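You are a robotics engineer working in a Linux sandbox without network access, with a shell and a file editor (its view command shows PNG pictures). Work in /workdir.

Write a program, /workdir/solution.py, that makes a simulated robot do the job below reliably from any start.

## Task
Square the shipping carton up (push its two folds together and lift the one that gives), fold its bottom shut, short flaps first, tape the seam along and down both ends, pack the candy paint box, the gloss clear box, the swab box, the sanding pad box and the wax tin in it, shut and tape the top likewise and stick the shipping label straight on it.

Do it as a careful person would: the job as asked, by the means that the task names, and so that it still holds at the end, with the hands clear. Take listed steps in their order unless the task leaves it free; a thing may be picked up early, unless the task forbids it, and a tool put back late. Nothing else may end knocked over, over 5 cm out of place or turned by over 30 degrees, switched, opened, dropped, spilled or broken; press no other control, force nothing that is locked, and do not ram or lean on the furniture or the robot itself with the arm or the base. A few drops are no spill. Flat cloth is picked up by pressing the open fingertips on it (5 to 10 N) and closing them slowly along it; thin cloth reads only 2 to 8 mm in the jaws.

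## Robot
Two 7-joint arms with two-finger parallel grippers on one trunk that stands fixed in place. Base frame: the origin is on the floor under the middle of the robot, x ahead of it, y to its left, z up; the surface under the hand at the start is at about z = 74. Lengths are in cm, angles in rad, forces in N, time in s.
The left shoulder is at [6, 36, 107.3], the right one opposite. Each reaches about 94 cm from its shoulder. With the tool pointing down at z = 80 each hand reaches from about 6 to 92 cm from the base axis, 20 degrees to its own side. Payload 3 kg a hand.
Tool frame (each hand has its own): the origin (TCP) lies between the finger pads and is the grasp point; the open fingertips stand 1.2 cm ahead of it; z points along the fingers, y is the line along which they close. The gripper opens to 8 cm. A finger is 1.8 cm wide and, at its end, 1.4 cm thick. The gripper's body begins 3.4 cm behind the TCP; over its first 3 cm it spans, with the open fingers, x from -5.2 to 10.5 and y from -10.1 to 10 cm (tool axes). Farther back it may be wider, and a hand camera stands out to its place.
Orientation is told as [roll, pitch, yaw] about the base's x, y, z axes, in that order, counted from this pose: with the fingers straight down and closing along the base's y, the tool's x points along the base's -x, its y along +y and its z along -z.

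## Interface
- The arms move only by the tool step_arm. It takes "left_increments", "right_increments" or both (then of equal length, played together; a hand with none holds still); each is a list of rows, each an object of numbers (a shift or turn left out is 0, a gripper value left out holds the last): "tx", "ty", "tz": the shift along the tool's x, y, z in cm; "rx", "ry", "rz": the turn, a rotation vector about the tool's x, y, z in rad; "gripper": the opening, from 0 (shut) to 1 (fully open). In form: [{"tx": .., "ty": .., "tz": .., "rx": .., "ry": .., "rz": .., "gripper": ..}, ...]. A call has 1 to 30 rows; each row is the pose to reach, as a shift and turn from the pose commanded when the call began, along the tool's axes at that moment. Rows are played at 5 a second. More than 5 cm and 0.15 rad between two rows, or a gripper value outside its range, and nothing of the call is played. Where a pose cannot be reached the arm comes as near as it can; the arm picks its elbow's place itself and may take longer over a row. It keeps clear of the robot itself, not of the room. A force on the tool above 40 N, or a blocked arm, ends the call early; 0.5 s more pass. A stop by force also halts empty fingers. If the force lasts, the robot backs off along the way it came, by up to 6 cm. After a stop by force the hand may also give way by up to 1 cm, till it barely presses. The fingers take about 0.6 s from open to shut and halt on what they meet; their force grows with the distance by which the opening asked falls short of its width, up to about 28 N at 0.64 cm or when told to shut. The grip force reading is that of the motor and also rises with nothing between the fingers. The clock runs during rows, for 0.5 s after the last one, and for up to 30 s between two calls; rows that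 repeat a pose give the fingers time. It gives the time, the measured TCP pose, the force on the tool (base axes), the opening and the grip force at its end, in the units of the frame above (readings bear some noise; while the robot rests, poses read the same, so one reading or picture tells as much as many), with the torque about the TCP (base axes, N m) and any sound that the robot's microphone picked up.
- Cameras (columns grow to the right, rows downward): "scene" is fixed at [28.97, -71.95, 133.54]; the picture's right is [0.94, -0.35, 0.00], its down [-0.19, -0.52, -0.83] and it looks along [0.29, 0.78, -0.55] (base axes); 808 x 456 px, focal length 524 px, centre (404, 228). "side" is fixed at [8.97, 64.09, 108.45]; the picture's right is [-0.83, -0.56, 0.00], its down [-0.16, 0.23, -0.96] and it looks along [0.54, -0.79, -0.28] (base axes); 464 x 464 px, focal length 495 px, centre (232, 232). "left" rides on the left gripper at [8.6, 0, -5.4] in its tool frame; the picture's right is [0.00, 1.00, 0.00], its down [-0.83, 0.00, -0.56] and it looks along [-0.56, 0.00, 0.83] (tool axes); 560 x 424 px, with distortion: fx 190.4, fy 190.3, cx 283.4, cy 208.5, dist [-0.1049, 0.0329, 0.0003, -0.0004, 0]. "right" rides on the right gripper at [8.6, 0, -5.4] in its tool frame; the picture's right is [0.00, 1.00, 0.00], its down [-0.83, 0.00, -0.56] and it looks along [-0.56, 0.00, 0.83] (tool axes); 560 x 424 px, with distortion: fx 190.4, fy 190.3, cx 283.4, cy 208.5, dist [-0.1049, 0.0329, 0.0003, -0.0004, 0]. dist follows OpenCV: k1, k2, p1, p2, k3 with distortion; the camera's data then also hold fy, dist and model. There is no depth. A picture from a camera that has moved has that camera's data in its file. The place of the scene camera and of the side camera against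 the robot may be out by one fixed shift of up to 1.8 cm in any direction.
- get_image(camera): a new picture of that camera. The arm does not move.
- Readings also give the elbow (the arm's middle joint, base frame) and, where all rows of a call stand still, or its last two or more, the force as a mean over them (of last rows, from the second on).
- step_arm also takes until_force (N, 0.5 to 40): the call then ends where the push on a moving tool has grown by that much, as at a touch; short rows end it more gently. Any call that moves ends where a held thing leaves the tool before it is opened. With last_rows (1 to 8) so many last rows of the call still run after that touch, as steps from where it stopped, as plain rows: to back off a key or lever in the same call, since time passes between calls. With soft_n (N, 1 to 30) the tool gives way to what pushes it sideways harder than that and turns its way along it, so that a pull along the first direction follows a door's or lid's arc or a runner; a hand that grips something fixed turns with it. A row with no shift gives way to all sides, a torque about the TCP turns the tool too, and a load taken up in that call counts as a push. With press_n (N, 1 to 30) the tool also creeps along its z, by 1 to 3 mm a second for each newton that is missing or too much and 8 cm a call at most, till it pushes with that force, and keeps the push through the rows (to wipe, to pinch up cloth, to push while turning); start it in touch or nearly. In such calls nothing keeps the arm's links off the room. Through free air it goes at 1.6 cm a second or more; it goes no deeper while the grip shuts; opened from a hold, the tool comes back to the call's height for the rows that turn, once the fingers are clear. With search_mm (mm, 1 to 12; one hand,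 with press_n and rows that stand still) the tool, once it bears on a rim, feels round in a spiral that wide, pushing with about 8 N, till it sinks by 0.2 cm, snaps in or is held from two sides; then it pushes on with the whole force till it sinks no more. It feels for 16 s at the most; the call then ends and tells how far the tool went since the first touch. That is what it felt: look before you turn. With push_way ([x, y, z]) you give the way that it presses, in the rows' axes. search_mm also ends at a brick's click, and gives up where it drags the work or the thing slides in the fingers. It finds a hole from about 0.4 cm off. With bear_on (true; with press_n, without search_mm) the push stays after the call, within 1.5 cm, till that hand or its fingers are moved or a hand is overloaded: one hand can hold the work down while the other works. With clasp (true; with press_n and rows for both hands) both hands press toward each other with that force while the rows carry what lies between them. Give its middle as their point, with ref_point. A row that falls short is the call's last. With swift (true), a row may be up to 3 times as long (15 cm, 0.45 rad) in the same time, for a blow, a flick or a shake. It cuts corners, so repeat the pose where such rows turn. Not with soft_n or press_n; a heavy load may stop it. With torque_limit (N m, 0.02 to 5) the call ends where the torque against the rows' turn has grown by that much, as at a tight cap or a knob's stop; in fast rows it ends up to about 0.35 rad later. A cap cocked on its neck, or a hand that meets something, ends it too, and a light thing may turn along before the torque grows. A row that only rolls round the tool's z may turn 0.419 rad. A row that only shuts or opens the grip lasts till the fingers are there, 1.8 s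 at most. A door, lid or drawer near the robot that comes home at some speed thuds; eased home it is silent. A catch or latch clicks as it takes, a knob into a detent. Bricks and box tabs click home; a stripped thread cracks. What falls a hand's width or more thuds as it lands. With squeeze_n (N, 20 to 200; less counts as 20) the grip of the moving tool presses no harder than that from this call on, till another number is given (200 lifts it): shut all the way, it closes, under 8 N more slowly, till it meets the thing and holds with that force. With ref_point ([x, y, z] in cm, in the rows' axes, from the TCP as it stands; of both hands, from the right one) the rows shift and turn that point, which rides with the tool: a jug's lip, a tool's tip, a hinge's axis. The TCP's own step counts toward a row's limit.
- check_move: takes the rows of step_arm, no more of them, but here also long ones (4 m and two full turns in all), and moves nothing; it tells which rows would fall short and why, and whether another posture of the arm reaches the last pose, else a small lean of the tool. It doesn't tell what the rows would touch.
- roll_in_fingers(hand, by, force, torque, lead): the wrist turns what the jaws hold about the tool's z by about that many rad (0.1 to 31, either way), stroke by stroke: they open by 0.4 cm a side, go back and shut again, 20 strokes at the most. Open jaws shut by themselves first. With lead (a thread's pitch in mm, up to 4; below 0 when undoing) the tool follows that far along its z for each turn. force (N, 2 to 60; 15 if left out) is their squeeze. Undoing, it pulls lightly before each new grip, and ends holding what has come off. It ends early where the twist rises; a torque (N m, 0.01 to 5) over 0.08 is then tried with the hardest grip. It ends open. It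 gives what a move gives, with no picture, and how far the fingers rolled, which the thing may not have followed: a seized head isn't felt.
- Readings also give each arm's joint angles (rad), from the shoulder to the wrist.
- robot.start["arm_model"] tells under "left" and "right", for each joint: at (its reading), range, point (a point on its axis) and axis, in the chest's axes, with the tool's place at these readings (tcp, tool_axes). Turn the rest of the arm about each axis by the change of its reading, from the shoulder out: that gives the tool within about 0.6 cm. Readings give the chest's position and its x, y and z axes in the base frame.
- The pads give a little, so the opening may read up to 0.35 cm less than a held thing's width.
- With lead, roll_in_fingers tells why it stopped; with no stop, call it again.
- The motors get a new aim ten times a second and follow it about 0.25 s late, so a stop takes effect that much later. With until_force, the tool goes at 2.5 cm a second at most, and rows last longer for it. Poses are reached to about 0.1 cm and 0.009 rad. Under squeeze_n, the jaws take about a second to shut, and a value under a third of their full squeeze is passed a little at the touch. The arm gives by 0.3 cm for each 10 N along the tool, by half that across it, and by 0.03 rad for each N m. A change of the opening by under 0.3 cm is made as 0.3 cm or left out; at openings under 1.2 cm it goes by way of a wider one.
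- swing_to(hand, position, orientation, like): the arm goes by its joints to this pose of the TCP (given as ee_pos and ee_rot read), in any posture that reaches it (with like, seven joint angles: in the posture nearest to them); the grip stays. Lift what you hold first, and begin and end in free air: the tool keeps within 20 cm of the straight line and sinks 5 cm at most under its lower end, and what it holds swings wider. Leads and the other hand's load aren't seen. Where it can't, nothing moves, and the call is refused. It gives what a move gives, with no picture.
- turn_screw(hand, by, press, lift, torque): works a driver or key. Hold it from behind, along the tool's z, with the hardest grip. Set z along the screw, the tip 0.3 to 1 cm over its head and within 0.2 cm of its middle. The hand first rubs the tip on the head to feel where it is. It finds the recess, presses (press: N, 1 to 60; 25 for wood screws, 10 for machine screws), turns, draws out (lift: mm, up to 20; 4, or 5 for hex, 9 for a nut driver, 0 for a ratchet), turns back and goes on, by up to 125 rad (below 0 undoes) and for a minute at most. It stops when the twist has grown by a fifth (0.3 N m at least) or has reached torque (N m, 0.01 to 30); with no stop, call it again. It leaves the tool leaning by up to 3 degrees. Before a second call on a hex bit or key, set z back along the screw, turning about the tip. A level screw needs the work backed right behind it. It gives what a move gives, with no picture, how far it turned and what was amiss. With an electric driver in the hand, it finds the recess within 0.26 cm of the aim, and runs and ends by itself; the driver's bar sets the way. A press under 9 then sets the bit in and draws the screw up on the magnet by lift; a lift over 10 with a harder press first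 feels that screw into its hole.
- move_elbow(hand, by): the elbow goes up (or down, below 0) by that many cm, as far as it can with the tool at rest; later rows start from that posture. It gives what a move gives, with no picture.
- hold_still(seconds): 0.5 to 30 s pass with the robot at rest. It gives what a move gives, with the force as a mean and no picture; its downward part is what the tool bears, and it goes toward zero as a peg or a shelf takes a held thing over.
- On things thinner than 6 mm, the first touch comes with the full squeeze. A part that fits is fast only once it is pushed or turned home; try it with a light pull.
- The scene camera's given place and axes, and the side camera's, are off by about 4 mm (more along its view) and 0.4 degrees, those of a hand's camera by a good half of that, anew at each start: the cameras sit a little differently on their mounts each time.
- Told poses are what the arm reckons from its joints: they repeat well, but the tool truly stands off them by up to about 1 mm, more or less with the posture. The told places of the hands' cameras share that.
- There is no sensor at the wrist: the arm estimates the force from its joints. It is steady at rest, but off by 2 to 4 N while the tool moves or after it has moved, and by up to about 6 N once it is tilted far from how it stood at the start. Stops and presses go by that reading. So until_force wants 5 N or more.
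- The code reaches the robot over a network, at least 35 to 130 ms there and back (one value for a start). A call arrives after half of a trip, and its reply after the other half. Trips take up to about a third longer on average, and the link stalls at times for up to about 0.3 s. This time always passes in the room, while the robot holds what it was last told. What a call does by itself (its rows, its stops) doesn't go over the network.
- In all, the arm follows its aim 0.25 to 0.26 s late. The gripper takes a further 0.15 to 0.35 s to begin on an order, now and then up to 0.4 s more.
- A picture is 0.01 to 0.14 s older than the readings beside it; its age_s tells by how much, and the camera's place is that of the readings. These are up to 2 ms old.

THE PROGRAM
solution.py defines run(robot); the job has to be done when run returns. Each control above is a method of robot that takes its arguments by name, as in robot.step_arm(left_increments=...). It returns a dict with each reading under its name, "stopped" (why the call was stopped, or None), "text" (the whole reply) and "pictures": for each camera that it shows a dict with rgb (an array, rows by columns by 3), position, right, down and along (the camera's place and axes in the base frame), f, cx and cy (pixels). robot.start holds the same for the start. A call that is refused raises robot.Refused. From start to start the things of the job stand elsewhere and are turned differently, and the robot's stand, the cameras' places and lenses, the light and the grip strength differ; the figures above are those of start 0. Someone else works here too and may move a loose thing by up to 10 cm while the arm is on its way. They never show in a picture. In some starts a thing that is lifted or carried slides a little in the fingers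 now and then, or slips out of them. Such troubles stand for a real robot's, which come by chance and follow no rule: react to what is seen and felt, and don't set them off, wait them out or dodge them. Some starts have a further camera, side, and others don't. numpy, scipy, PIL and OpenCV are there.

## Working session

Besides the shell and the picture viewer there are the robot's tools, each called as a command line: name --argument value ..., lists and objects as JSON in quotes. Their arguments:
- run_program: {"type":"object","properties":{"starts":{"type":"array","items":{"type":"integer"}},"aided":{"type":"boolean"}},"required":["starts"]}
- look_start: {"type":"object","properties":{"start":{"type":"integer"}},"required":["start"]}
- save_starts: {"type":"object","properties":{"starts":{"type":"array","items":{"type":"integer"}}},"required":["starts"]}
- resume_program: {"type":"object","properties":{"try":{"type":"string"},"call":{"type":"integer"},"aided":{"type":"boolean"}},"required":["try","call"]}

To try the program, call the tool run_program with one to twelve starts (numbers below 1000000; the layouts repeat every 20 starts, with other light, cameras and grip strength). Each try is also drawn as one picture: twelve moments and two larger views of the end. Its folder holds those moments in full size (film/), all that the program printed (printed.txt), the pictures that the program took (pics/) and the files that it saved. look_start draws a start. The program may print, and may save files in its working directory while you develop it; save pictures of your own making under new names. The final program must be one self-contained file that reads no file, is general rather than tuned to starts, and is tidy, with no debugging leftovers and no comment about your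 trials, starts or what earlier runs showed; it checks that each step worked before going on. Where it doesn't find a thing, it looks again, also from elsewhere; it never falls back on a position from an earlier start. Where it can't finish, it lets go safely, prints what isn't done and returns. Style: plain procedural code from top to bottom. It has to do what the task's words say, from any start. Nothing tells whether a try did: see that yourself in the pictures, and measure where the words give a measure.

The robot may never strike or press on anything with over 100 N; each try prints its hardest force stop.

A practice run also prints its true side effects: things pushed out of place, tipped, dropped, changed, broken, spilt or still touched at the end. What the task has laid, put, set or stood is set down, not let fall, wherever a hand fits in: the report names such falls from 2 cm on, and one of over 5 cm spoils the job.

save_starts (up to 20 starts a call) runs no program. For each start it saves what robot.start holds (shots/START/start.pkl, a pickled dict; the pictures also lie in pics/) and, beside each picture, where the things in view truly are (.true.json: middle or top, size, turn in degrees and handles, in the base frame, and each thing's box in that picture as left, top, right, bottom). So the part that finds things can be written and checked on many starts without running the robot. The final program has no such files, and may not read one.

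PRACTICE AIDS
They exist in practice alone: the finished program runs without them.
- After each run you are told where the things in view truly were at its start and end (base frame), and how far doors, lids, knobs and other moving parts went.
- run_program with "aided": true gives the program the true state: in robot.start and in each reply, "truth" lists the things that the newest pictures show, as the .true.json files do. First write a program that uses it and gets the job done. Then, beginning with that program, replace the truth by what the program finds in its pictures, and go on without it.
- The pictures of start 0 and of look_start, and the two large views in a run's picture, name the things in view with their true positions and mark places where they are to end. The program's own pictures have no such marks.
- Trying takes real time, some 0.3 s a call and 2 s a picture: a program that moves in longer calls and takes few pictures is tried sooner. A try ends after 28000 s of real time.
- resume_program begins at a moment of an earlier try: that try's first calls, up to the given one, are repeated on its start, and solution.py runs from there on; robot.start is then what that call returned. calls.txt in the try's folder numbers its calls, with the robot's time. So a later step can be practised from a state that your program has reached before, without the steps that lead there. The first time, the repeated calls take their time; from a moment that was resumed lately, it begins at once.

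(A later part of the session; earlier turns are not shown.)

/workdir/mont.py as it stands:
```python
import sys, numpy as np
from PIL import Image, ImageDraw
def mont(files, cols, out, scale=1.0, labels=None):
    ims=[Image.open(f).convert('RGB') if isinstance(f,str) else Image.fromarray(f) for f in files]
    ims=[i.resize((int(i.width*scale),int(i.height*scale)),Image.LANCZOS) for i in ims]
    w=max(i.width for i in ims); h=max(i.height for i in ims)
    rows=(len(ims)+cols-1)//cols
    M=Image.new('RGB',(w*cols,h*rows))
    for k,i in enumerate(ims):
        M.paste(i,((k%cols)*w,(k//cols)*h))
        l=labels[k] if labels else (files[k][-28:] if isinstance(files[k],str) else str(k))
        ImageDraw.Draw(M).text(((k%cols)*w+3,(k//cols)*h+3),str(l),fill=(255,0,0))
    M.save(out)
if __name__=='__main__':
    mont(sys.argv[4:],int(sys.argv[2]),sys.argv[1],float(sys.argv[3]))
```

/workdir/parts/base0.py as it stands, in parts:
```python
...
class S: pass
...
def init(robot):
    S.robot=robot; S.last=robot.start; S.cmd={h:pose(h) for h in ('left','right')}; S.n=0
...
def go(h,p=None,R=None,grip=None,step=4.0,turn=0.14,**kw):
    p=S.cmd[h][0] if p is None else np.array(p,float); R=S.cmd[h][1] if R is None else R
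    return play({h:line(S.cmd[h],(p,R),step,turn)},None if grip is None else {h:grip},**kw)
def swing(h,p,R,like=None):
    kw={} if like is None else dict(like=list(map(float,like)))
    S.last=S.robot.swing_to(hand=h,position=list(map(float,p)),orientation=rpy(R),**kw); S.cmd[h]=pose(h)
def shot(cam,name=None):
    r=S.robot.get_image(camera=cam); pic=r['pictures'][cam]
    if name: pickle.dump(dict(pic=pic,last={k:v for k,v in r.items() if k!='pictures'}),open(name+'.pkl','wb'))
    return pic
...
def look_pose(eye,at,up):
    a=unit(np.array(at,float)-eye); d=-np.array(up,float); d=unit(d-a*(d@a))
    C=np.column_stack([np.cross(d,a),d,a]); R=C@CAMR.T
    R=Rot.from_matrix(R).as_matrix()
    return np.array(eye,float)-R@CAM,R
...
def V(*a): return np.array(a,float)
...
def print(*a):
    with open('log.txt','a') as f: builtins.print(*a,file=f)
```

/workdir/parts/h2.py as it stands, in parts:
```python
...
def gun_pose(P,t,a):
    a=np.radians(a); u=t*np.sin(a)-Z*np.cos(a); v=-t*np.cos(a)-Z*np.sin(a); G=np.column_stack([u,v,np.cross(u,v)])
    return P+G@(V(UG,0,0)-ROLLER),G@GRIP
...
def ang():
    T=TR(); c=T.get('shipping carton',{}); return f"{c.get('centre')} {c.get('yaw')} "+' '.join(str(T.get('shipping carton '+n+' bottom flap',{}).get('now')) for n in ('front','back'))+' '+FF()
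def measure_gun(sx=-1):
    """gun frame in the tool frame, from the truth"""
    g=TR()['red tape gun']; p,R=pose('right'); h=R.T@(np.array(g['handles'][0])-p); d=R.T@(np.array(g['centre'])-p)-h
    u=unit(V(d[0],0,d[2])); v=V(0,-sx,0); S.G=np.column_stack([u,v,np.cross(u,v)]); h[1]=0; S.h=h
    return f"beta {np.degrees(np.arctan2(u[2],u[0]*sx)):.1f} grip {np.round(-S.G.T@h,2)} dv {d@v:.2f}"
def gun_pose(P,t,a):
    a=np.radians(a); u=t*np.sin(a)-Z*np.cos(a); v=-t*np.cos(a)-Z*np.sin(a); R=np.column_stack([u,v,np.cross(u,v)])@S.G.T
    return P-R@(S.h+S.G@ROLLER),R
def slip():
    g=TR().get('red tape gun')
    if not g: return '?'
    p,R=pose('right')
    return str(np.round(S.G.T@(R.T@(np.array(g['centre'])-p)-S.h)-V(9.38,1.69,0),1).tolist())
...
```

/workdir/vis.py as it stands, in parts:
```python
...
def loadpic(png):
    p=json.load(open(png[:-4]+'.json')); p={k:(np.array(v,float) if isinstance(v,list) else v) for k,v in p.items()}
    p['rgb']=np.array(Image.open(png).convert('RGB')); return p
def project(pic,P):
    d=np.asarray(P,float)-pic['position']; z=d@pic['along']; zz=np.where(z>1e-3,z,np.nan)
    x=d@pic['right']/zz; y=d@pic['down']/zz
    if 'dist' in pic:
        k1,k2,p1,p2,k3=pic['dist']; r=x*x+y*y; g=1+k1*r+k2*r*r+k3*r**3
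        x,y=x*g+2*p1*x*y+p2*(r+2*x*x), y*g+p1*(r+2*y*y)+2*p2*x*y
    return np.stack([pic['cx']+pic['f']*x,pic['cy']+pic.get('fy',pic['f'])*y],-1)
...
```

```bash
cd /workdir; cat parts/h2.py; echo ------; cat parts/t3.py; echo -----; cat crop.sh show.sh last.sh py
```

```text
def flaps():
    T={t['name']:t for t in S.last.get('truth',[])}
    c=T.get('shipping carton',{})
    return f"c {c.get('centre')} yaw {c.get('yaw')} tilt {c.get('tilt')} "+' '.join(f"{n[16:].replace(' flap','').replace('bottom','B').replace('top','T').replace('front','f').replace('back','b').replace('left','l').replace('right','r').replace(' ','')}={t['now']}" for n,t in T.items() if 'now' in t)
def FF(): return f"L{S.last['left_wrist_force']} R{S.last['right_wrist_force']}"
def clasp_pose(M,Q,half,tilt,side):
    """M middle, Q rotation applied to the base arrangement (tool x up); side +1 left"""
    z=V(0,-side*np.cos(np.radians(tilt)),-np.sin(np.radians(tilt)))
    R=axes(z,Z)
    edge=V(0,side*half,0)+Z*0.9
    p=edge-R@V(.9,0,1.2)
    return M+Q@p,Q@R
def TR(): return {t['name']:t for t in S.last.get('truth',[])}
def carton():
    T=TR(); c=T['shipping carton']; f=np.array(c['centre']); a=np.radians(c['yaw']); l=V(np.cos(a),np.sin(a),0)
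    if l[1]<0: l=-l
    b=np.cross(l,Z); W={n.split()[2]:np.array(t['centre']) for n,t in T.items() if n.endswith('wall')}
    if 'left' in W and 'right' in W:
        C=(W['left']+W['right'])/2; l=W['left']-W['right']; l[2]=0; l=unit(l)*np.sign(l[1]); return C,l,np.cross(l,Z)
    o=[np.array(t['centre']) for n,t in T.items() if 'carton' in n and 'now' in t]
    return f+b*8.65*np.sign((np.mean(o,0)-f)@b),l,b
def fold_pose(H,n,x,phi,r=4.2,tilt=20,lift=0):
    t=np.radians(phi); a=np.radians(tilt)
    d=n*np.sin(t)+Z*np.cos(t); m=-n*np.cos(t)+Z*np.sin(t); z=n*np.sin(a)-Z*np.cos(a); e=n*np.cos(a)+Z*np.sin(a)
    tip=H+r*d+m*(.18+.7*abs(e@m)+lift)
    return tip-4.7*e-1.2*z,axes(z,x)
HOME={'left':[0.094, 0.061, 0.028, 2.211, -0.002, 0.869, 0.124],'right':[0.199, -0.024, 0.126, 2.068, 0.003, 1.098, 0.323]}
def up(P,d): return (P[0]+np.array(d,float),P[1])
def short_fold(C,l,b,zh,top,wait):
    HL=np.r_[C[:2],zh]+l*12.15; HR=np.r_[C[:2],zh]-l*12.15
    def P(phi,lift=0): return fold_pose(HL,-l,-b,phi,lift=lift),fold_pose(HR,l,-b,phi,lift=lift)
    return P
def long_fold(C,l,b,zh):
    HB=np.r_[C[:2],zh]+b*8.65; HF=np.r_[C[:2],zh]-b*8.65
    def P(phi,lift=0,r=4.2): return fold_pose(HF,b,l,phi,r,lift=lift),fold_pose(HB,-b,-l,phi,r,lift=lift)
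    return P
UG,BETA=4.6,12
GRIP=axes(V(np.sin(np.radians(BETA)),0,-np.cos(np.radians(BETA))),X)
ROLLER=V(23.4,-3.45,0)
def gun_pose(P,t,a):
    a=np.radians(a); u=t*np.sin(a)-Z*np.cos(a); v=-t*np.cos(a)-Z*np.sin(a); G=np.column_stack([u,v,np.cross(u,v)])
    return P+G@(V(UG,0,0)-ROLLER),G@GRIP
def gun():
    g=TR().get('red tape gun',{}); r=S.last
    return f"gun {g.get('centre')} h {g.get('handles')} yaw {g.get('yaw')} tilt {g.get('tilt')} | tcp {np.round(r['right_ee_pos'],1).tolist()} F{r['right_wrist_force']} T{r['right_ft_torque']} w{r['right_gripper_width']} g{r['right_gripper_force']}"
def gunframe():
    g=TR()['red tape gun']; return np.array(g['handles'][0]),rot(Z,g['yaw'])
def ang():
    T=TR(); c=T.get('shipping carton',{}); return f"{c.get('centre')} {c.get('yaw')} "+' '.join(str(T.get('shipping carton '+n+' bottom flap',{}).get('now')) for n in ('front','back'))+' '+FF()
def measure_gun(sx=-1):
    """gun frame in the tool frame, from the truth"""
    g=TR()['red tape gun']; p,R=pose('right'); h=R.T@(np.array(g['handles'][0])-p); d=R.T@(np.array(g['centre'])-p)-h
    u=unit(V(d[0],0,d[2])); v=V(0,-sx,0); S.G=np.column_stack([u,v,np.cross(u,v)]); h[1]=0; S.h=h
    return f"beta {np.degrees(np.arctan2(u[2],u[0]*sx)):.1f} grip {np.round(-S.G.T@h,2)} dv {d@v:.2f}"
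def gun_pose(P,t,a):
    a=np.radians(a); u=t*np.sin(a)-Z*np.cos(a); v=-t*np.cos(a)-Z*np.sin(a); R=np.column_stack([u,v,np.cross(u,v)])@S.G.T
    return P-R@(S.h+S.G@ROLLER),R
def slip():
    g=TR().get('red tape gun')
    if not g: return '?'
    p,R=pose('right')
    return str(np.round(S.G.T@(R.T@(np.array(g['centre'])-p)-S.h)-V(9.38,1.69,0),1).tolist())
def odd():
    return [l for l in S.last['text'].split('\n') if not any(l.startswith(k) for k in ('time_s','left_','right_','chest','left joints','right joints'))]
------
def run(robot):
    init(robot); shot('scene'); C=V(46.8,-14.3,92.9); l=Y
    print(measure_gun())
    def G(s,z,a): return gun_pose(C+l*s+Z*z,l,a)
    go('right',*G(-15,-3.5,40)); print(measure_gun()); go('right',*G(-14.2,-3.5,40))
    for s in np.arange(-13.8,-11.9,-.2*-1):
        go('right',*G(s,-3.5,40),step=.3); print(round(s,1),ang(),slip())
        if 'rip' in S.last['text']: break
    shot('side'); s-=0
    for s_,z,a in ((s,-2.5,40),(s,-1.5,40),(-14,-.5,35),(-14,1.0,30),(-13,1.8,20),(-11.6,1.6,10),(-11.4,.8,10),(-8,.8,0),(-4,.8,0),(0,.8,0)):
        go('right',*G(s_,z,a),step=.6,turn=.06); print(s_,z,a,ang(),slip())
        if z==1.8 or s_==0: shot('side')
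    by('left',(0,0,1.5),step=.5); print('left up',ang()); by('left',(0,3,8)); print('left off',ang()); shot('side'); go('left',V(50,40,115),R0)
    for s_,z,a in ((4,.8,-5),(8,.8,-10),(11.6,.8,-20),(13,1.0,-25),(14.5,0,-35),(14.8,-3,-40),(14.8,-6,-40),(14.4,-6.2,-30),(14.2,-6.4,-20),(14.2,-6.8,-15),(15,-8,-15)):
        go('right',*G(s_,z,a),step=.6,turn=.06); print(s_,z,a,ang(),slip())
        if s_>11.5: shot('scene')
    by('right',(0,5,3)); shot('scene'); print(ang())
-----
#!/bin/bash
# crop.sh CAM LASTN x0 y0 x1 y1 zoom cols
cd /workdir; d=$(./last.sh); cut -c1-${W:-230} $d/log.txt
./py - $d "$@" <<'PY'
import sys; from vis import *
d,cam,n,x0,y0,x1,y1,z,c=sys.argv[1:]; fs=sorted(glob.glob(f'{d}/pics/*_{cam}.png'),key=lambda f:int(f.split('/')[-1].split('_')[0]))[-int(n):]
mont([cv2.resize(np.array(Image.open(f).convert('RGB'))[int(y0):int(y1),int(x0):int(x1)],None,fx=float(z),fy=float(z),interpolation=cv2.INTER_CUBIC) for f in fs],int(c),'tmp/m1.png',labels=[f.split('/')[-1][:-4] for f in fs])
PY
#!/bin/bash
# show.sh CAM COLS SCALE LASTN
cd /workdir; d=$(./last.sh); cut -c1-${W:-230} $d/log.txt
python3 mont.py tmp/m1.png ${2:-4} ${3:-0.7} $(ls $d/pics/*${1:-side}.png | grep -v /000_ | tail -n ${4:-99})
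#!/bin/bash
d=$(ls -d /workdir/runs/* | sort -V | tail -1); echo $d
#!/bin/bash
cd /workdir; PYTHONPATH=/workdir:$PYTHONPATH exec python3 "$@"
```

resume_program --try "021_start15" --call 188 --aided true

```text
start 15: the program ran to its end; ended at 408 s after 43 calls; force stops 0; side effects: pk gun is still touched; picture: runs/023_start15/film.png
truly, at the start (base frame, cm): shipping carton middle [48.1, -6.5, 74.2], turned -90.0 degrees; candy paint box middle [40.6, 25.0, 76.7], turned 0.0 degrees; shipping carton inside top [43.6, -6.5, 82.8], turned -90.0 degrees; gloss clear box middle [56.6, 25.0, 76.7], turned 0.0 degrees; swab box middle [39.1, 15.0, 75.9], turned 0.0 degrees; sanding pad box middle [50.4, 15.0, 76.3], turned 0.0 degrees; wax tin middle [60.8, 15.0, 76.1], turned -90.0 degrees; shipping label middle [69.0, -28.0, 81.5], turned -90.0 degrees; shipping carton back top flap middle [57.5, -23.5, 75.2], turned to 0.0 degrees (shut 90.0, open 0.0); shipping carton right top flap middle [57.1, -27.0, 74.5], turned to -0.0 degrees (shut 90.0, open 0.0); shipping carton back wall middle [48.1, -23.5, 75.2], turned to 178.0 degrees (shut 90.0, open 0.0); shipping carton right wall middle [48.1, -27.0, 74.5], turned to 2.0 degrees (shut 90.0, open 0.0); label feeder middle [71.6, -28.0, 77.7], turned -90.0 degrees; shipping carton back bottom flap middle [38.7, -23.5, 75.2], turned to 0.0 degrees (shut 90.0, open 0.0); red tape gun middle [50.6, -46.0, 76.9], turned 5.0 degrees; shipping carton right bottom flap middle [39.1, -27.0, 74.5], turned to -0.0 degrees (shut 90.0, open 0.0)
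truly, at the end (base frame, cm): shipping carton middle [38.0, -18.5, 87.6], turned -90.0 degrees; candy paint box middle [40.6, 25.0, 76.7], turned 0.0 degrees; shipping carton inside top [46.7, -18.5, 92.1], turned -90.0 degrees; gloss clear box middle [56.6, 25.0, 76.7], turned 0.0 degrees; swab box middle [39.1, 15.0, 75.9], turned 0.0 degrees; sanding pad box middle [50.6, 20.2, 76.3], turned -8.0 degrees; wax tin middle [60.8, 15.0, 76.1], turned -90.0 degrees; shipping label middle [69.0, -28.0, 81.5], turned -90.0 degrees; red tape gun middle [46.8, 4.4, 102.8], turned -91.0 degrees; shipping carton left bottom flap middle [46.7, -10.6, 92.3], turned to 89.9 degrees (shut 90.0, open 0.0); shipping carton left wall middle [46.7, -6.3, 87.6], turned to 89.9 degrees (shut 90.0, open 0.0); shipping carton back bottom flap middle [51.1, -18.5, 92.7], turned to 90.2 degrees (shut 90.0, open 0.0); shipping carton front bottom flap middle [42.3, -18.5, 92.7], turned to 90.2 degrees (shut 90.0, open 0.0); shipping carton left top flap middle [46.7, -6.3, 78.7], turned to -0.0 degrees (shut 90.0, open 0.0); shipping carton back wall middle [55.4, -18.5, 87.6], turned to 90.1 degrees (shut 90.0, open 0.0); goods board middle [49.6, 19.5, 74.4], turned -90.0 degrees
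truly, parts that move: shipping carton back top flap turns from 90 (shut) to 0 (open) degrees: 0 at the start, 0 to 1.1 on the way, 1.1 at the end; shipping carton right top flap turns from 90 (shut) to 0 (open) degrees: -0 at the start, -0 to -0 on the way, -0 at the end; shipping carton back wall turns from 90 (shut) to 0 (open) degrees: 178 at the start, 90.1 to 178 on the way, 90.1 at the end; shipping carton right wall turns from 90 (shut) to 0 (open) degrees: 2 at the start, 2 to 89.9 on the way, 89.9 at the end; shipping carton back bottom flap turns from 90 (shut) to 0 (open) degrees: 0 at the start, 0 to 90.3 on the way, 90.2 at the end; shipping carton right bottom flap turns from 90 (shut) to 0 (open) degrees: -0 at the start, -0 to 90 on the way, 89.9 at the end; shipping carton left bottom flap turns from 90 (shut) to 0 (open) degrees: 87.3 at the start, 87.3 to 90 on the way, 89.9 at the end; shipping carton left wall turns from 90 (shut) to 0 (open) degrees: 89.7 at the start, 89.7 to 89.9 on the way, 89.9 at the end
```

```bash
cd /workdir; ./crop.sh scene 9 230 40 520 320 1.3 3; cp tmp/m1.png tmp/m2.png; ./crop.sh side 4 150 80 420 300 1.5 2 >/dev/null
```

```text
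beta 64.5 grip [-3.03  0.    0.19] dv 1.71
beta 64.8 grip [-2.98  0.    0.11] dv 1.67
-13.8 [38.1, -14.3, 87.6] -91.0 87.5 87.3 L[-1.5, 0.7, 8.9] R[-0.1, -1.5, -4.2] [-0.0, 0.1, -0.0]
-13.8 -2.5 40 [38.1, -14.3, 87.6] -91.0 87.5 87.3 L[-1.2, 0.3, 8.5] R[0.4, 0.9, -3.2] [-0.1, 0.1, -0.0]
-13.8 -1.5 40 [38.1, -14.3, 87.6] -91.0 87.5 87.3 L[-1.5, 0.6, 9.0] R[0.2, -0.1, -6.2] [-0.0, 0.0, -0.0]
-14 -0.5 35 [38.1, -14.3, 87.6] -91.0 87.6 87.4 L[-0.9, 0.1, 7.6] R[1.9, 0.3, -4.3] [-0.0, 0.0, 0.0]
-14 1.0 30 [38.1, -14.3, 87.6] -91.0 87.6 87.4 L[-2.4, 1.4, 9.0] R[1.7, -0.8, -4.3] [-0.0, 0.0, -0.1]
-13 1.8 20 [38.1, -14.3, 87.6] -91.0 87.6 87.4 L[-1.0, 1.2, 8.0] R[3.2, -1.2, -4.3] [0.0, 0.0, 0.0]
-11.6 1.6 10 [38.1, -14.3, 87.6] -91.0 87.7 87.5 L[-1.0, 0.2, 7.8] R[1.3, -1.0, -3.5] [-0.0, 0.0, -0.1]
!! ['heard: rip']
-11.4 0.8 10 [38.1, -14.3, 87.6] -91.0 90.0 90.0 L[-0.4, -1.1, 5.0] R[0.2, -1.9, 2.5] [-0.0, 0.1, -0.0]
!! ['heard: rip, rip']
-8 0.8 0 [38.1, -14.3, 87.6] -91.0 90.3 90.3 L[-0.4, -0.7, 4.1] R[0.8, -2.3, 4.6] [0.0, -0.0, -0.1]
!! ['heard: rip']
-4 0.8 0 [38.1, -14.3, 87.6] -91.0 90.3 90.3 L[-0.6, -0.7, 4.2] R[2.5, -2.4, 4.3] [0.0, 0.1, 0.0]
!! ['heard: rip']
0 0.8 0 [38.1, -14.3, 87.6] -91.0 90.3 90.3 L[-0.9, -1.0, 4.6] R[0.9, -2.9, 4.3] [0.0, -0.0, 0.0]
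left up [38.1, -14.3, 87.6] -91.0 90.3 90.3 L[-2.9, -0.5, -0.7] R[0.9, -2.8, 4.0]
left off [38.1, -14.3, 87.6] -91.0 90.3 90.3 L[-1.5, -1.5, -0.8] R[0.7, -2.6, 3.1]
!! ['heard: rip, rip']
4 0.8 -5 [38.1, -14.3, 87.6] -91.0 90.3 90.3 L[-1.3, 0.5, 0.1] R[1.7, -3.1, 4.3] [-0.0, 0.0, 0.0]
!! ['heard: rip']
8 0.8 -10 [38.1, -14.3, 87.6] -91.0 90.3 90.3 L[-1.9, 0.2, 0.0] R[0.4, -2.3, 3.3] [0.0, 0.0, 0.0]
!! ['heard: rip, rip']
11.6 0.8 -20 [38.1, -14.3, 87.6] -91.0 90.3 90.3 L[-2.2, -0.1, 0.8] R[1.2, -2.9, 0.7] [-0.0, 0.0, 0.0]
13 1.0 -25 [38.1, -14.3, 87.6] -91.0 90.3 90.3 L[-1.4, -1.7, 0.1] R[1.0, -3.0, -3.5] [0.0, -0.0, 0.0]
!! ['right hand out of reach, approached as far as the arm can: row 8 (row 8: the arm would meet the other arm; short by 0.4 cm and 0.017 rad)']
STOP None
14.5 0 -35 [38.1, -14.3, 87.6] -91.0 90.3 90.3 L[-1.0, -1.5, 0.3] R[0.7, -2.7, -3.2] [0.0, -0.0, 0.0]
!! ['right hand out of reach, approached as far as the arm can: row 1 (row 1: the arm would meet the other arm; short by 0.6 cm and 0.017 rad)']
STOP None
14.8 -3 -40 [38.1, -14.3, 87.6] -91.0 90.3 90.3 L[-0.7, -1.4, 0.2] R[0.2, -3.6, -3.6] [0.0, 0.0, -0.0]
!! ['right hand out of reach, approached as far as the arm can: row 1 (row 1: the arm would meet the other arm; short by 0.6 cm and 0.017 rad)']
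STOP None
14.8 -6 -40 [38.1, -14.3, 87.6] -91.0 90.3 90.3 L[-0.9, -1.4, 0.1] R[0.2, -3.5, -3.5] [-0.0, -0.1, -0.0]
14.4 -6.2 -30 [38.0, -14.6, 87.6] -90.0 90.3 90.3 L[-0.8, -1.4, 0.1] R[0.8, 0.0, -2.2] [-0.0, 0.0, 0.0]
14.2 -6.4 -20 [38.0, -16.6, 87.6] -90.0 90.2 90.2 L[-2.1, -0.2, 0.4] R[2.3, -0.3, -3.7] [-0.0, 0.0, -0.0]
14.2 -6.8 -15 [38.0, -18.0, 87.6] -89.0 90.2 90.2 L[-1.9, -0.6, 0.6] R[0.6, 0.6, -1.7] [-0.0, -0.0, 0.0]
!! ['heard: snap']
15 -8 -15 [38.0, -18.5, 87.6] -90.0 90.2 90.2 L[-1.9, -0.4, 0.5] R[2.1, -1.8, -3.2] [-0.0, 0.0, -0.0]
[38.0, -18.5, 87.6] -90.0 90.2 90.2 L[-1.5, -1.1, 0.6] R[0.3, -2.2, -3.9]
```

View /workdir/tmp/m2.png

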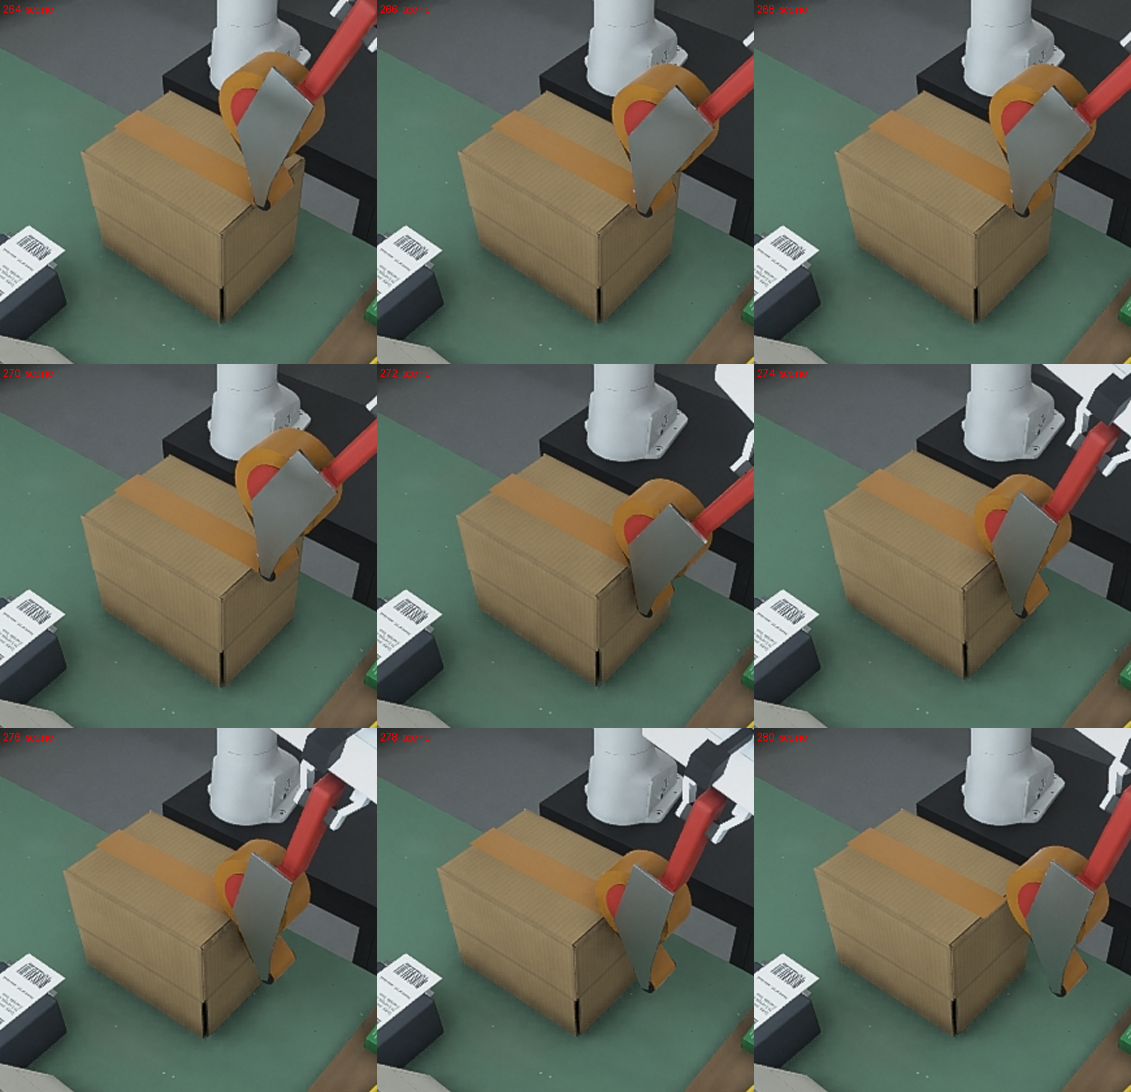

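View /workdir/tmp/m1.png

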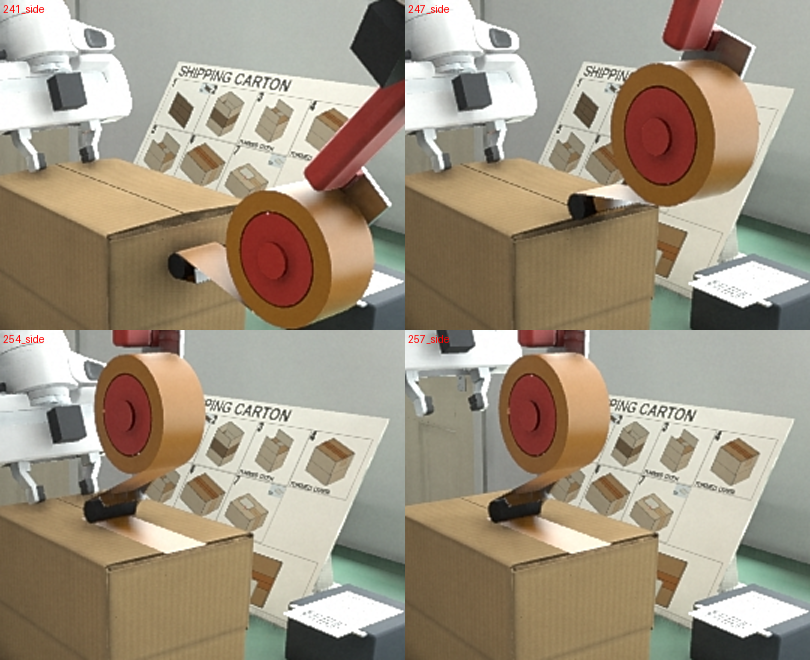

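```bash
cd /workdir; ls runs/023_start15 runs/023_start15/film; ./py -c "
from PIL import Image
im=Image.open('runs/023_start15/film.png'); print(im.size)
w,h=im.size
im.crop((0,int(h*0.55),w,h)).save('tmp/m1.png')"
```

```text
runs/023_start15:
calls.txt
film
film.png
log.txt
pics
printed.txt
solution.py

runs/023_start15/film:
00_339s.png
01_356s.png
02_376s.png
03_395s.png
04_397s.png
05_398s.png
06_399s.png
07_402s.png
08_404s.png
09_407s.png
10_408s.png
11_408s.png
(1280, 1000)
```

View /workdir/tmp/m1.png

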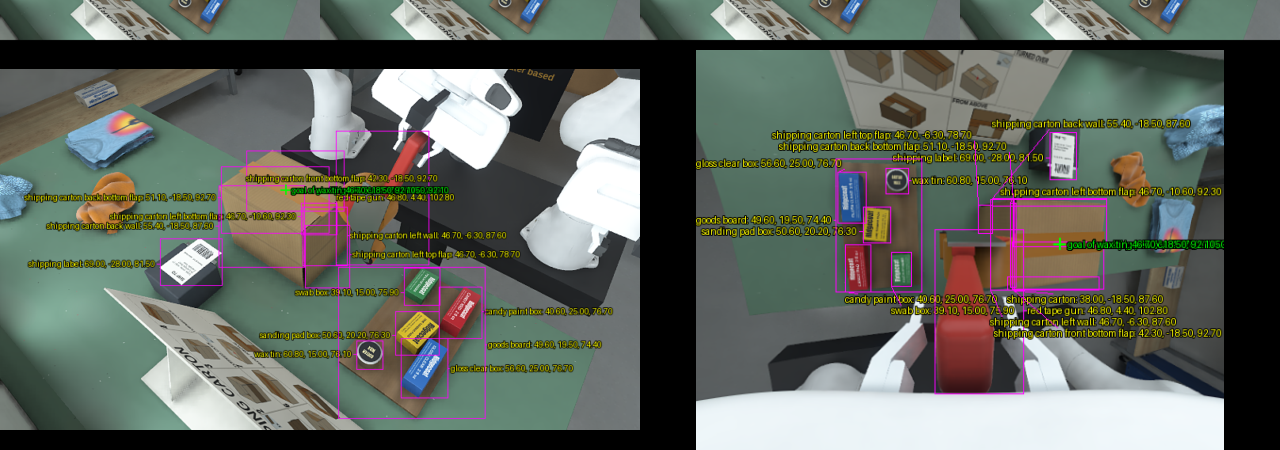

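```bash
cd /workdir; ./crop.sh scene 4 330 130 490 290 3.2 2 >/dev/null; ls runs/023_start15/pics | tail -5; tail -30 runs/023_start15/calls.txt | cut -c1-200
```

```text
276_scene.png
278_scene.json
278_scene.png
280_scene.json
280_scene.png
202 373.9 s step_arm
203 375.8 s step_arm
204 377.8 s step_arm
205 378.1 s get_image
206 379.2 s step_arm
207 380.4 s step_arm
208 380.5 s get_image
209 383.4 s step_arm
210 386.2 s step_arm
211 389.1 s step_arm
212 392.5 s step_arm
213 392.6 s get_image
214 394.6 s step_arm
215 394.7 s get_image
216 396.8 s step_arm
217 396.9 s get_image
218 397.7 s step_arm
219 397.8 s get_image
220 398.6 s step_arm
221 398.6 s get_image
222 401.4 s step_arm
223 401.5 s get_image
224 403.7 s step_arm
225 403.8 s get_image
226 405.3 s step_arm
227 405.4 s get_image
228 406.6 s step_arm
229 406.7 s get_image
230 407.6 s step_arm
231 407.7 s get_image
```

View /workdir/tmp/m1.png

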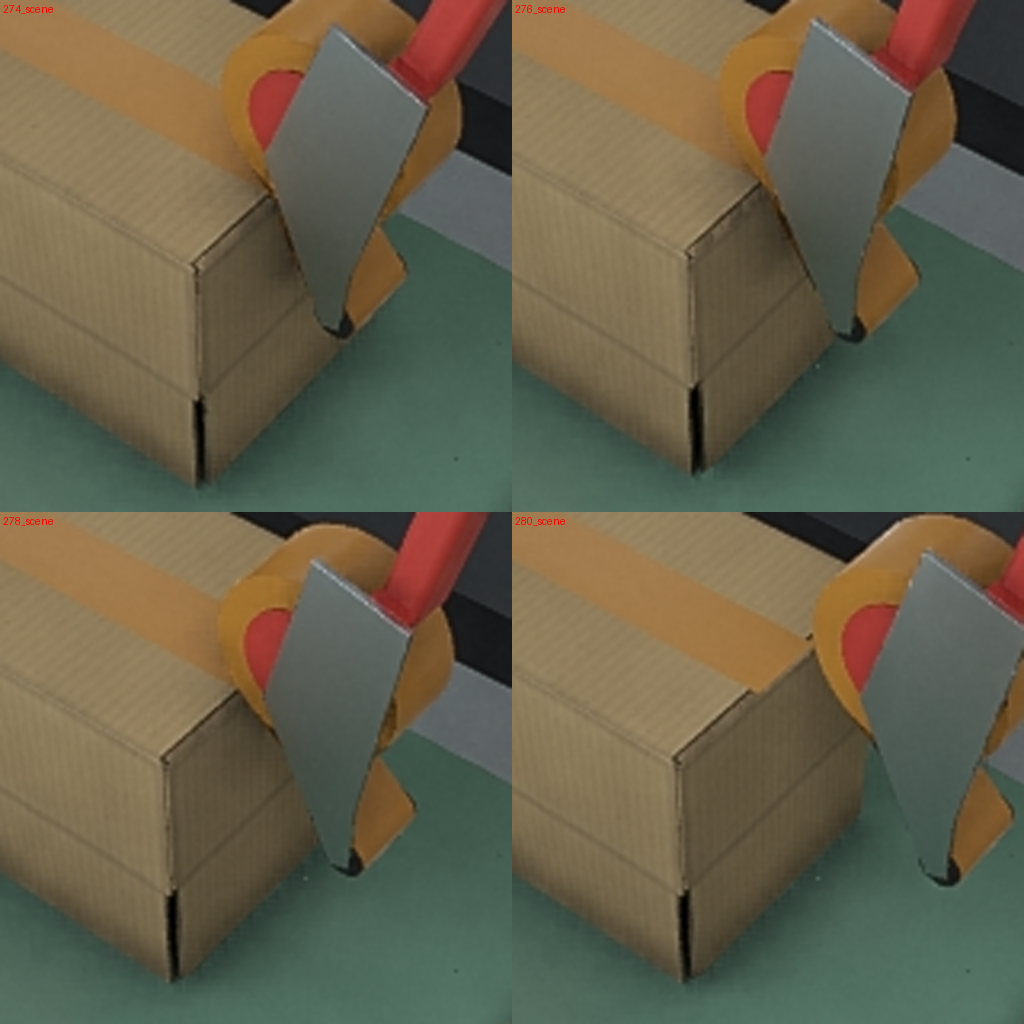

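```bash
cd /workdir; cat vis.py; cat kin.py | head -120; cat runs/023_start15/pics/274_scene.json; ls runs/023_start15/pics | head -50 | tr '\n' ' '
```

```text
import numpy as np, cv2, pickle, json, glob
from PIL import Image, ImageDraw
from mont import mont
def loadpic(png):
    p=json.load(open(png[:-4]+'.json')); p={k:(np.array(v,float) if isinstance(v,list) else v) for k,v in p.items()}
    p['rgb']=np.array(Image.open(png).convert('RGB')); return p
def project(pic,P):
    d=np.asarray(P,float)-pic['position']; z=d@pic['along']; zz=np.where(z>1e-3,z,np.nan)
    x=d@pic['right']/zz; y=d@pic['down']/zz
    if 'dist' in pic:
        k1,k2,p1,p2,k3=pic['dist']; r=x*x+y*y; g=1+k1*r+k2*r*r+k3*r**3
        x,y=x*g+2*p1*x*y+p2*(r+2*x*x), y*g+p1*(r+2*y*y)+2*p2*x*y
    return np.stack([pic['cx']+pic['f']*x,pic['cy']+pic.get('fy',pic['f'])*y],-1)
def rays(pic,uv):
    uv=np.asarray(uv,float); xd=(uv[...,0]-pic['cx'])/pic['f']; yd=(uv[...,1]-pic['cy'])/pic.get('fy',pic['f']); x,y=xd,yd
    if 'dist' in pic:
        k1,k2,p1,p2,k3=pic['dist']
        for _ in range(25):
            r=x*x+y*y; g=1+k1*r+k2*r*r+k3*r**3
            x,y=(xd-2*p1*x*y-p2*(r+2*x*x))/g,(yd-p1*(r+2*y*y)-2*p2*x*y)/g
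    return x[...,None]*pic['right']+y[...,None]*pic['down']+pic['along']
def onz(pic,uv,z):
    r=rays(pic,uv); return pic['position']+r*((z-pic['position'][2])/r[...,2])[...,None]
def ortho(pic,o,u,v,ur,vr,res=10,grid=0):
    a=np.arange(ur[0],ur[1],1/res); b=np.arange(vr[0],vr[1],1/res)
    P=np.array(o,float)+a[None,:,None]*np.array(u,float)+b[:,None,None]*np.array(v,float)
    m=np.nan_to_num(project(pic,P),nan=-9).astype(np.float32)
    im=cv2.remap(pic['rgb'],m[...,0],m[...,1],cv2.INTER_CUBIC)
    if grid:
        ov=im.copy()
        for g in np.arange(np.ceil(ur[0]/grid)*grid,ur[1],grid):
            x=int(round((g-ur[0])*res)); cv2.line(ov,(x,0),(x,im.shape[0]),(0,0,255),1); cv2.putText(im,f'{g:g}',(x+1,im.shape[0]-4),0,.35,(255,255,0),1)
        for g in np.arange(np.ceil(vr[0]/grid)*grid,vr[1],grid):
            y=int(round((g-vr[0])*res)); cv2.line(ov,(0,y),(im.shape[1],y),(0,0,255),1); cv2.putText(im,f'{g:g}',(2,y-1),0,.35,(255,255,0),1)
        im=cv2.addWeighted(im,.75,ov,.25,0)
    return im
def tri(obs):
    A=np.zeros((3,3)); b=np.zeros(3); L=[]
    for pic,uv in obs:
        r=rays(pic,np.array(uv,float)); r/=np.linalg.norm(r); M=np.eye(3)-np.outer(r,r); A+=M; b+=M@pic['position']; L.append((M,pic['position']))
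    p=np.linalg.solve(A,b); return p,[round(float(np.linalg.norm(M@(p-c))),2) for M,c in L]
import numpy as np, pickle
from scipy.spatial.transform import Rotation as Rot
AM=pickle.load(open('/workdir/shots/0/start.pkl','rb'))['arm_model']
CH=np.array([0,0,107.31])
def rm(a,t):
    K=np.array([[0,-a[2],a[1]],[a[2],0,-a[0]],[-a[1],a[0],0]]); return np.eye(3)+np.sin(t)*K+(1-np.cos(t))*K@K
M={h:dict(at=np.array(m['at']),rng=np.array(m['range']),pt=np.array(m['point']),ax=np.array(m['axis'])/np.linalg.norm(m['axis'],axis=1)[:,None],tcp=np.array(m['tcp']),T=Rot.from_matrix(np.array(m['tool_axes']).T).as_matrix()) for h,m in AM.items()}
def fk(h,q):
    m=M[h]; R=np.eye(3); t=CH.copy(); P=[];A=[]
    for i in range(7):
        P.append(R@m['pt'][i]+t); A.append(R@m['ax'][i])
        r=rm(m['ax'][i],q[i]-m['at'][i]); t=t+R@(m['pt'][i]-r@m['pt'][i]); R=R@r
    return R@m['tcp']+t,R@m['T'],np.array(P),np.array(A)
def ik(h,p,R,q,it=60,null=0.03):
    m=M[h]; q=np.array(q,float); lo,hi=m['rng'].T; mid=(lo+hi)/2
    for k in range(it):
        a,B,P,A=fk(h,q); e=np.r_[(p-a)/30,Rot.from_matrix(R@B.T).as_rotvec()]
        if k>3 and np.linalg.norm(e)<1e-4: break
        J=np.vstack([np.cross(A,a-P).T/30,A.T]); Jp=J.T@np.linalg.inv(J@J.T+1e-3*np.eye(6))
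        d=Jp@e
        if k<3: x=(q-mid)/(hi-mid); d+=(np.eye(7)-Jp@J)@(-null*x**5*8)
        d*=min(1,.3/(np.abs(d).max()+1e-9)); q=np.clip(q+d,lo,hi)
    a,B,P,A=fk(h,q)
    return q,float(np.linalg.norm(p-a)+30*np.linalg.norm(Rot.from_matrix(R@B.T).as_rotvec()))
def margin(h,q):
    lo,hi=M[h]['rng'].T; d=np.minimum(q-lo,hi-q); return round(float(d.min()),2),int(d.argmin())+1
def follow(h,path,q,null=0.03):
    out=[]
    for p,R in path:
        q,e=ik(h,p,R,q,null=null); out.append((q,e))
    return out
def postures(h,p,R,n=40,seed=0):
    rng=np.random.default_rng(seed); lo,hi=M[h]['rng'].T; out=[]
    for k in range(n):
        q=lo+(hi-lo)*rng.random(7); q[0]*=.5;q[1]*=.6; q[2]*=.5
        for _ in range(8): q,e=ik(h,p,R,q,it=25,null=.3)
        if e<.05 and not any(np.abs(q-o).max()<.4 for o in out): out.append(q)
    return out

def _s1(a,u,v):
    u=u-a*(a@u); v=v-a*(a@v); return np.arctan2(a@np.cross(u,v),u@v)
def _s2(a,b,u,v):
    """rot(a,t1) rot(b,t2) u = v"""
    d=a@b; al=(d*(b@u)-a@v)/(d*d-1); be=(d*(a@v)-b@u)/(d*d-1); c=np.cross(a,b)
    g=(u@u-al*al-be*be-2*al*be*d)/(c@c)
    if g<0: return []
    return [(_s1(a,z,v),_s1(b,u,z)) for z in (al*a+be*b+s*np.sqrt(g)*c for s in (1,-1))]
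def aik(h,p,R,q7):
    m=M[h]; ax=m['ax']; pt=m['pt']; S_=pt[0]; W=pt[5]; lo,hi=m['rng'].T
    RG=R@m['T'].T; tG=p-CH-RG@m['tcp']
    r7=rm(ax[6],q7-m['at'][6]); t7=pt[6]-r7@pt[6]
    RG2=RG@r7.T; tG2=tG-RG2@t7
    d=np.linalg.norm(RG2@W+tG2-S_)
    a=ax[3]; u=W-pt[3]; v=S_-pt[3]; up=u-a*(a@u); vp=v-a*(a@v); d2=d*d-(a@(u-v))**2
    c=(up@up+vp@vp-d2)/(2*np.linalg.norm(up)*np.linalg.norm(vp)); out=[]
    if abs(c)>1: return out
    for t4 in (_s1(a,up,vp)+s*np.arccos(c) for s in (1,-1)):
        t4=(t4+m['at'][3]+np.pi/2)%(2*np.pi)-np.pi/2-m['at'][3]
        if not lo[3]<t4+m['at'][3]<hi[3]: continue
        r4=rm(a,t4); s4=r4.T@(S_-pt[3])+pt[3]; sg=RG2.T@(S_-tG2)
        for t5,t6 in _s2(ax[4],ax[5],sg-W,s4-W):
            R3=RG2@(r4@rm(ax[4],t5)@rm(ax[5],t6)).T
            for t1,t2 in _s2(ax[0],ax[1],ax[2],R3@ax[2]):
                r=(rm(ax[0],t1)@rm(ax[1],t2)).T@R3; e=np.cross(ax[2],[.3,.9,.1]); t3=_s1(ax[2],e,r@e)
                q=np.array([t1,t2,t3,t4,t5,t6,0])+m['at']; q[6]=q7
                q=(q-(lo+hi)/2+np.pi)%(2*np.pi)-np.pi+(lo+hi)/2
                if np.all(q>lo)&np.all(q<hi): out.append(q)
    return out
def manifold(h,p,R,dq=.1):
    return np.array([q for q7 in np.arange(-3.6,2.06,dq) for q in aik(h,p,R,q7)]).reshape(-1,7)
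def score(h,Q):
    lo,hi=M[h]['rng'].T
    return np.minimum(Q-lo,hi-Q).min(1)
def best_path(h,path,dq=.12,jump=.75,ok=None):
    prev=None; back=[]; Ms=[]
    for i,(p,R) in enumerate(path):
        Q=manifold(h,p,R,dq)
        if ok is not None and len(Q): Q=Q[[ok(q) for q in Q]]
        if not len(Q): return -1-i,None
        s=score(h,Q); Ms.append(Q)
        if prev is None: val=s; cost=np.zeros(len(Q))
        else:
            D=np.abs(Q[:,None]-prev[None]).max(2); V_=np.where(D<jump,val[None],-9); C_=cost[None]+D**2
            j=(V_-1e-3*C_).argmax(1); k=np.arange(len(Q)); val=np.minimum(s,V_[k,j]); cost=C_[k,j]; back.append(j)
            if val.max()<-1: return -1-i,None
        prev=Q
    j=(val-1e-3*cost).argmax(); best=val[j]; out=[Ms[-1][j]]
    for B,Q in zip(back[::-1],Ms[-2::-1]): j=B[j]; out.append(Q[j])
    return best,np.array(out[::-1])
{"position": [96.15, 30.45, 149.63], "right": [-0.6199, 0.7847, 0.0], "down": [0.5928, 0.4684, -0.6552], "along": [-0.5141, -0.4062, -0.7555], "f": 495.6, "cx": 404.0, "cy": 228.0, "age_s": 0.024}237_scene.json 237_scene.png 241_side.json 241_side.png 247_side.json 247_side.png 254_side.json 254_side.png 257_side.json 257_side.png 262_scene.json 262_scene.png 264_scene.json 264_scene.png 266_scene.json 266_scene.png 268_scene.json 268_scene.png 270_scene.json 270_scene.png 272_scene.json 272_scene.png 274_scene.json 274_scene.png 276_scene.json 276_scene.png 278_scene.json 278_scene.png 280_scene.json 280_scene.png 
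```

```bash
cd /workdir; cat > tmp/ov.py <<'E'
from vis import *
C=np.array([46.8,-14.3,92.9]); X,Y,Z=np.eye(3)
ims=[]
for n,(s,z,a),yc in ((262,(11.6,.8,-20),-14.3),(272,(14.4,-6.2,-30),-14.6),(274,(14.2,-6.4,-20),-16.6),(276,(14.2,-6.8,-15),-18)):
    p=loadpic(f'runs/023_start15/pics/{n}_scene.png'); k=4
    im=cv2.resize(p['rgb'],None,fx=k,fy=k,interpolation=cv2.INTER_CUBIC)
    a=np.radians(a); u=Y*np.sin(a)-Z*np.cos(a); v=-Y*np.cos(a)-Z*np.sin(a); w=np.cross(u,v); P=C+Y*s+Z*z
    def g(a,b,c): return P+(a-23.4)*u+(b+3.45)*v+c*w
    def pl(pts,col): cv2.polylines(im,[((project(p,np.array(pts))+.5)*k).astype(np.int32)],True,col,1)
    t=np.linspace(0,6.28,40)
    for c in(-2.4,2.4):
        pl([g(12.6+5.4*np.cos(x),2.56+5.4*np.sin(x),c) for x in t],(0,255,255))
        pl([g(23.4+1.2*np.cos(x),-3.45+1.2*np.sin(x),c) for x in t],(255,255,0))
    pl([g(22.1,-.73,-2.4),g(22.1,-.73,2.4)],(255,0,0))
    pl([np.array([46.8+i*8.8,yc+j*12.3,92.9]) for i,j in((1,1),(1,-1),(-1,-1),(-1,1))],(0,255,0))
    ims.append(im[110*k:290*k,340*k:500*k])
mont(ims,2,'tmp/m1.png')
E
./py tmp/ov.py
```

```text
(no output)
```

View /workdir/tmp/m1.png

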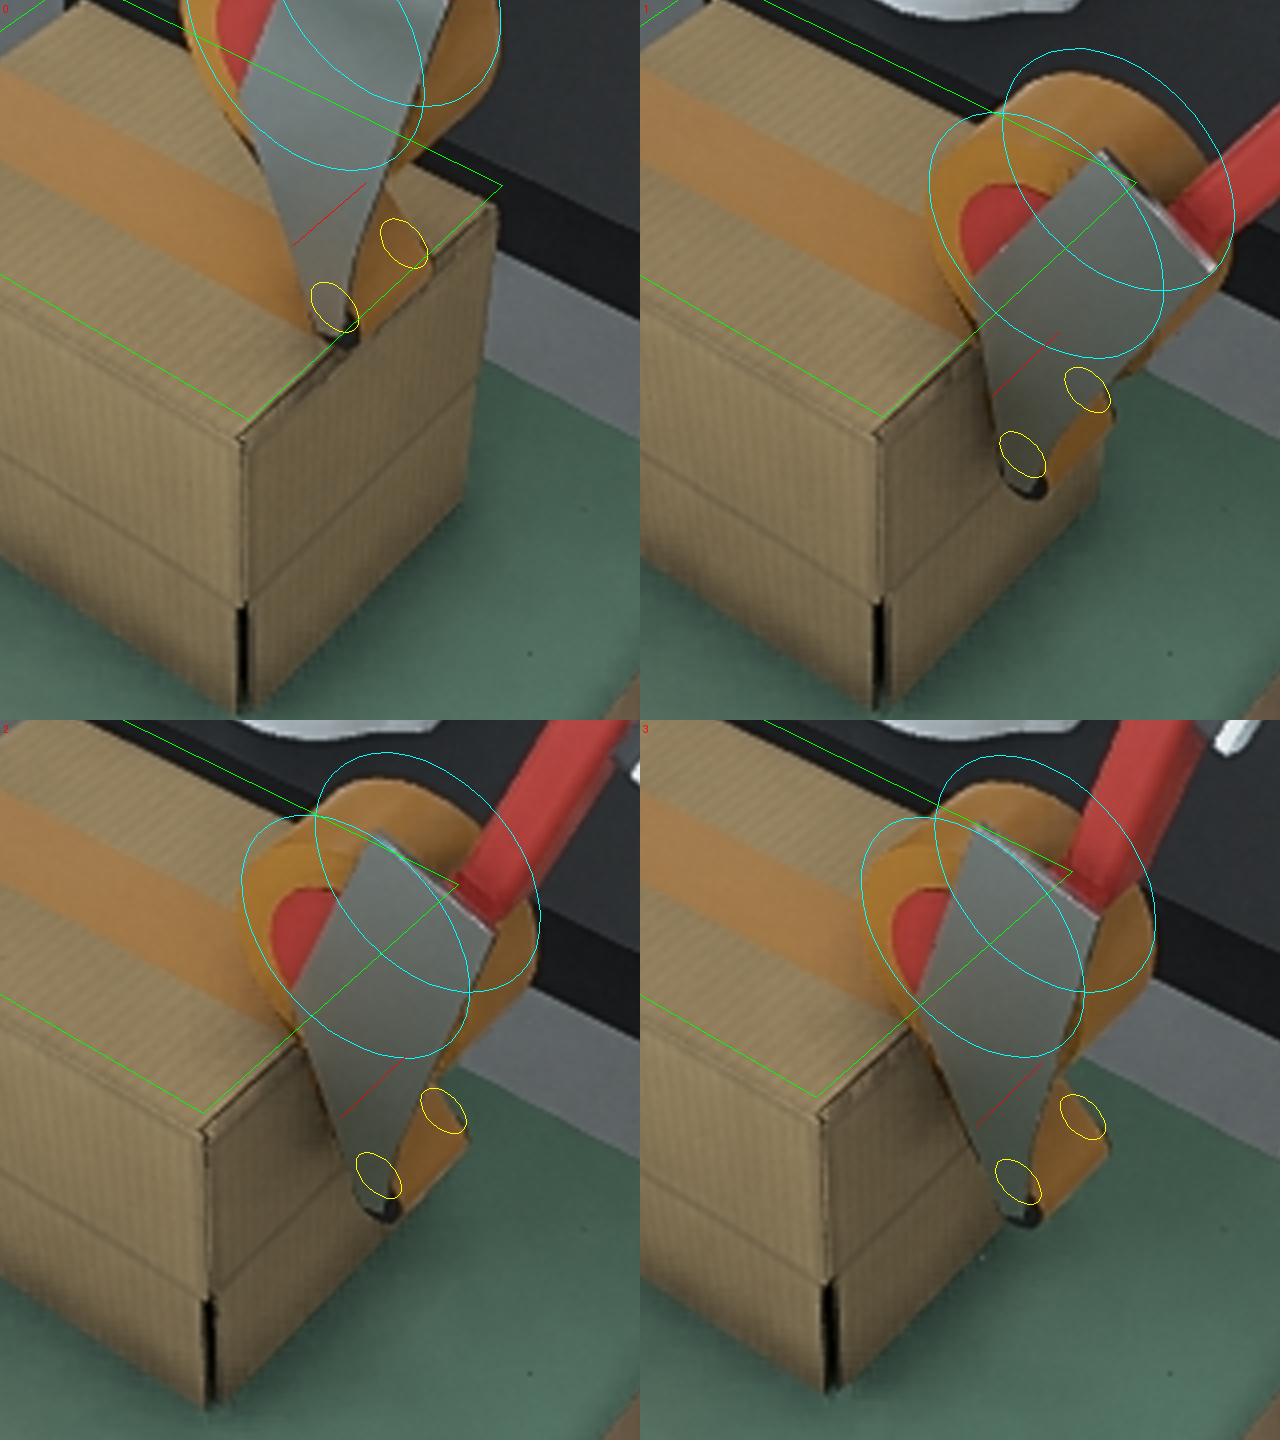

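```bash
cd /workdir; cat > parts/t4.py <<'E'
def heard(): return ' '.join(l for l in S.last['text'].split('\n') if 'heard' in l)
def run(robot):
    init(robot); shot('scene'); C=V(46.8,-14.3,92.9); l=Y
    print(measure_gun())
    def G(s,z,a): return gun_pose(C+l*s+Z*z,l,a)
    p,R=look_pose(V(28,22,104),V(47,2,92),Z)
    try: swing('left',p,R)
    except Exception as e: print(e)
    for s_,z,a,pic in ((11,.8,-10,0),(13,1.1,-10,0),(15,1.1,-10,0),(17,1.1,-10,0),(20,1.1,-10,1),(20,-1,-10,0),(19,-3,-20,1),(20,0,-10,0),(21,1,10,0),(22,0,20,1),(22,0,30,0),(22,0,40,1),(22,-1,45,1),(23,-1,45,1),(25,3,20,1)):
        go('right',*G(s_,z,a),step=.6,turn=.06); print(s_,z,a,ang(),slip())
        if pic: shot('scene'); shot('left')
E
cat parts/base0.py parts/sq.py parts/h2.py parts/t4.py > solution.py
```

```text
(no output)
```

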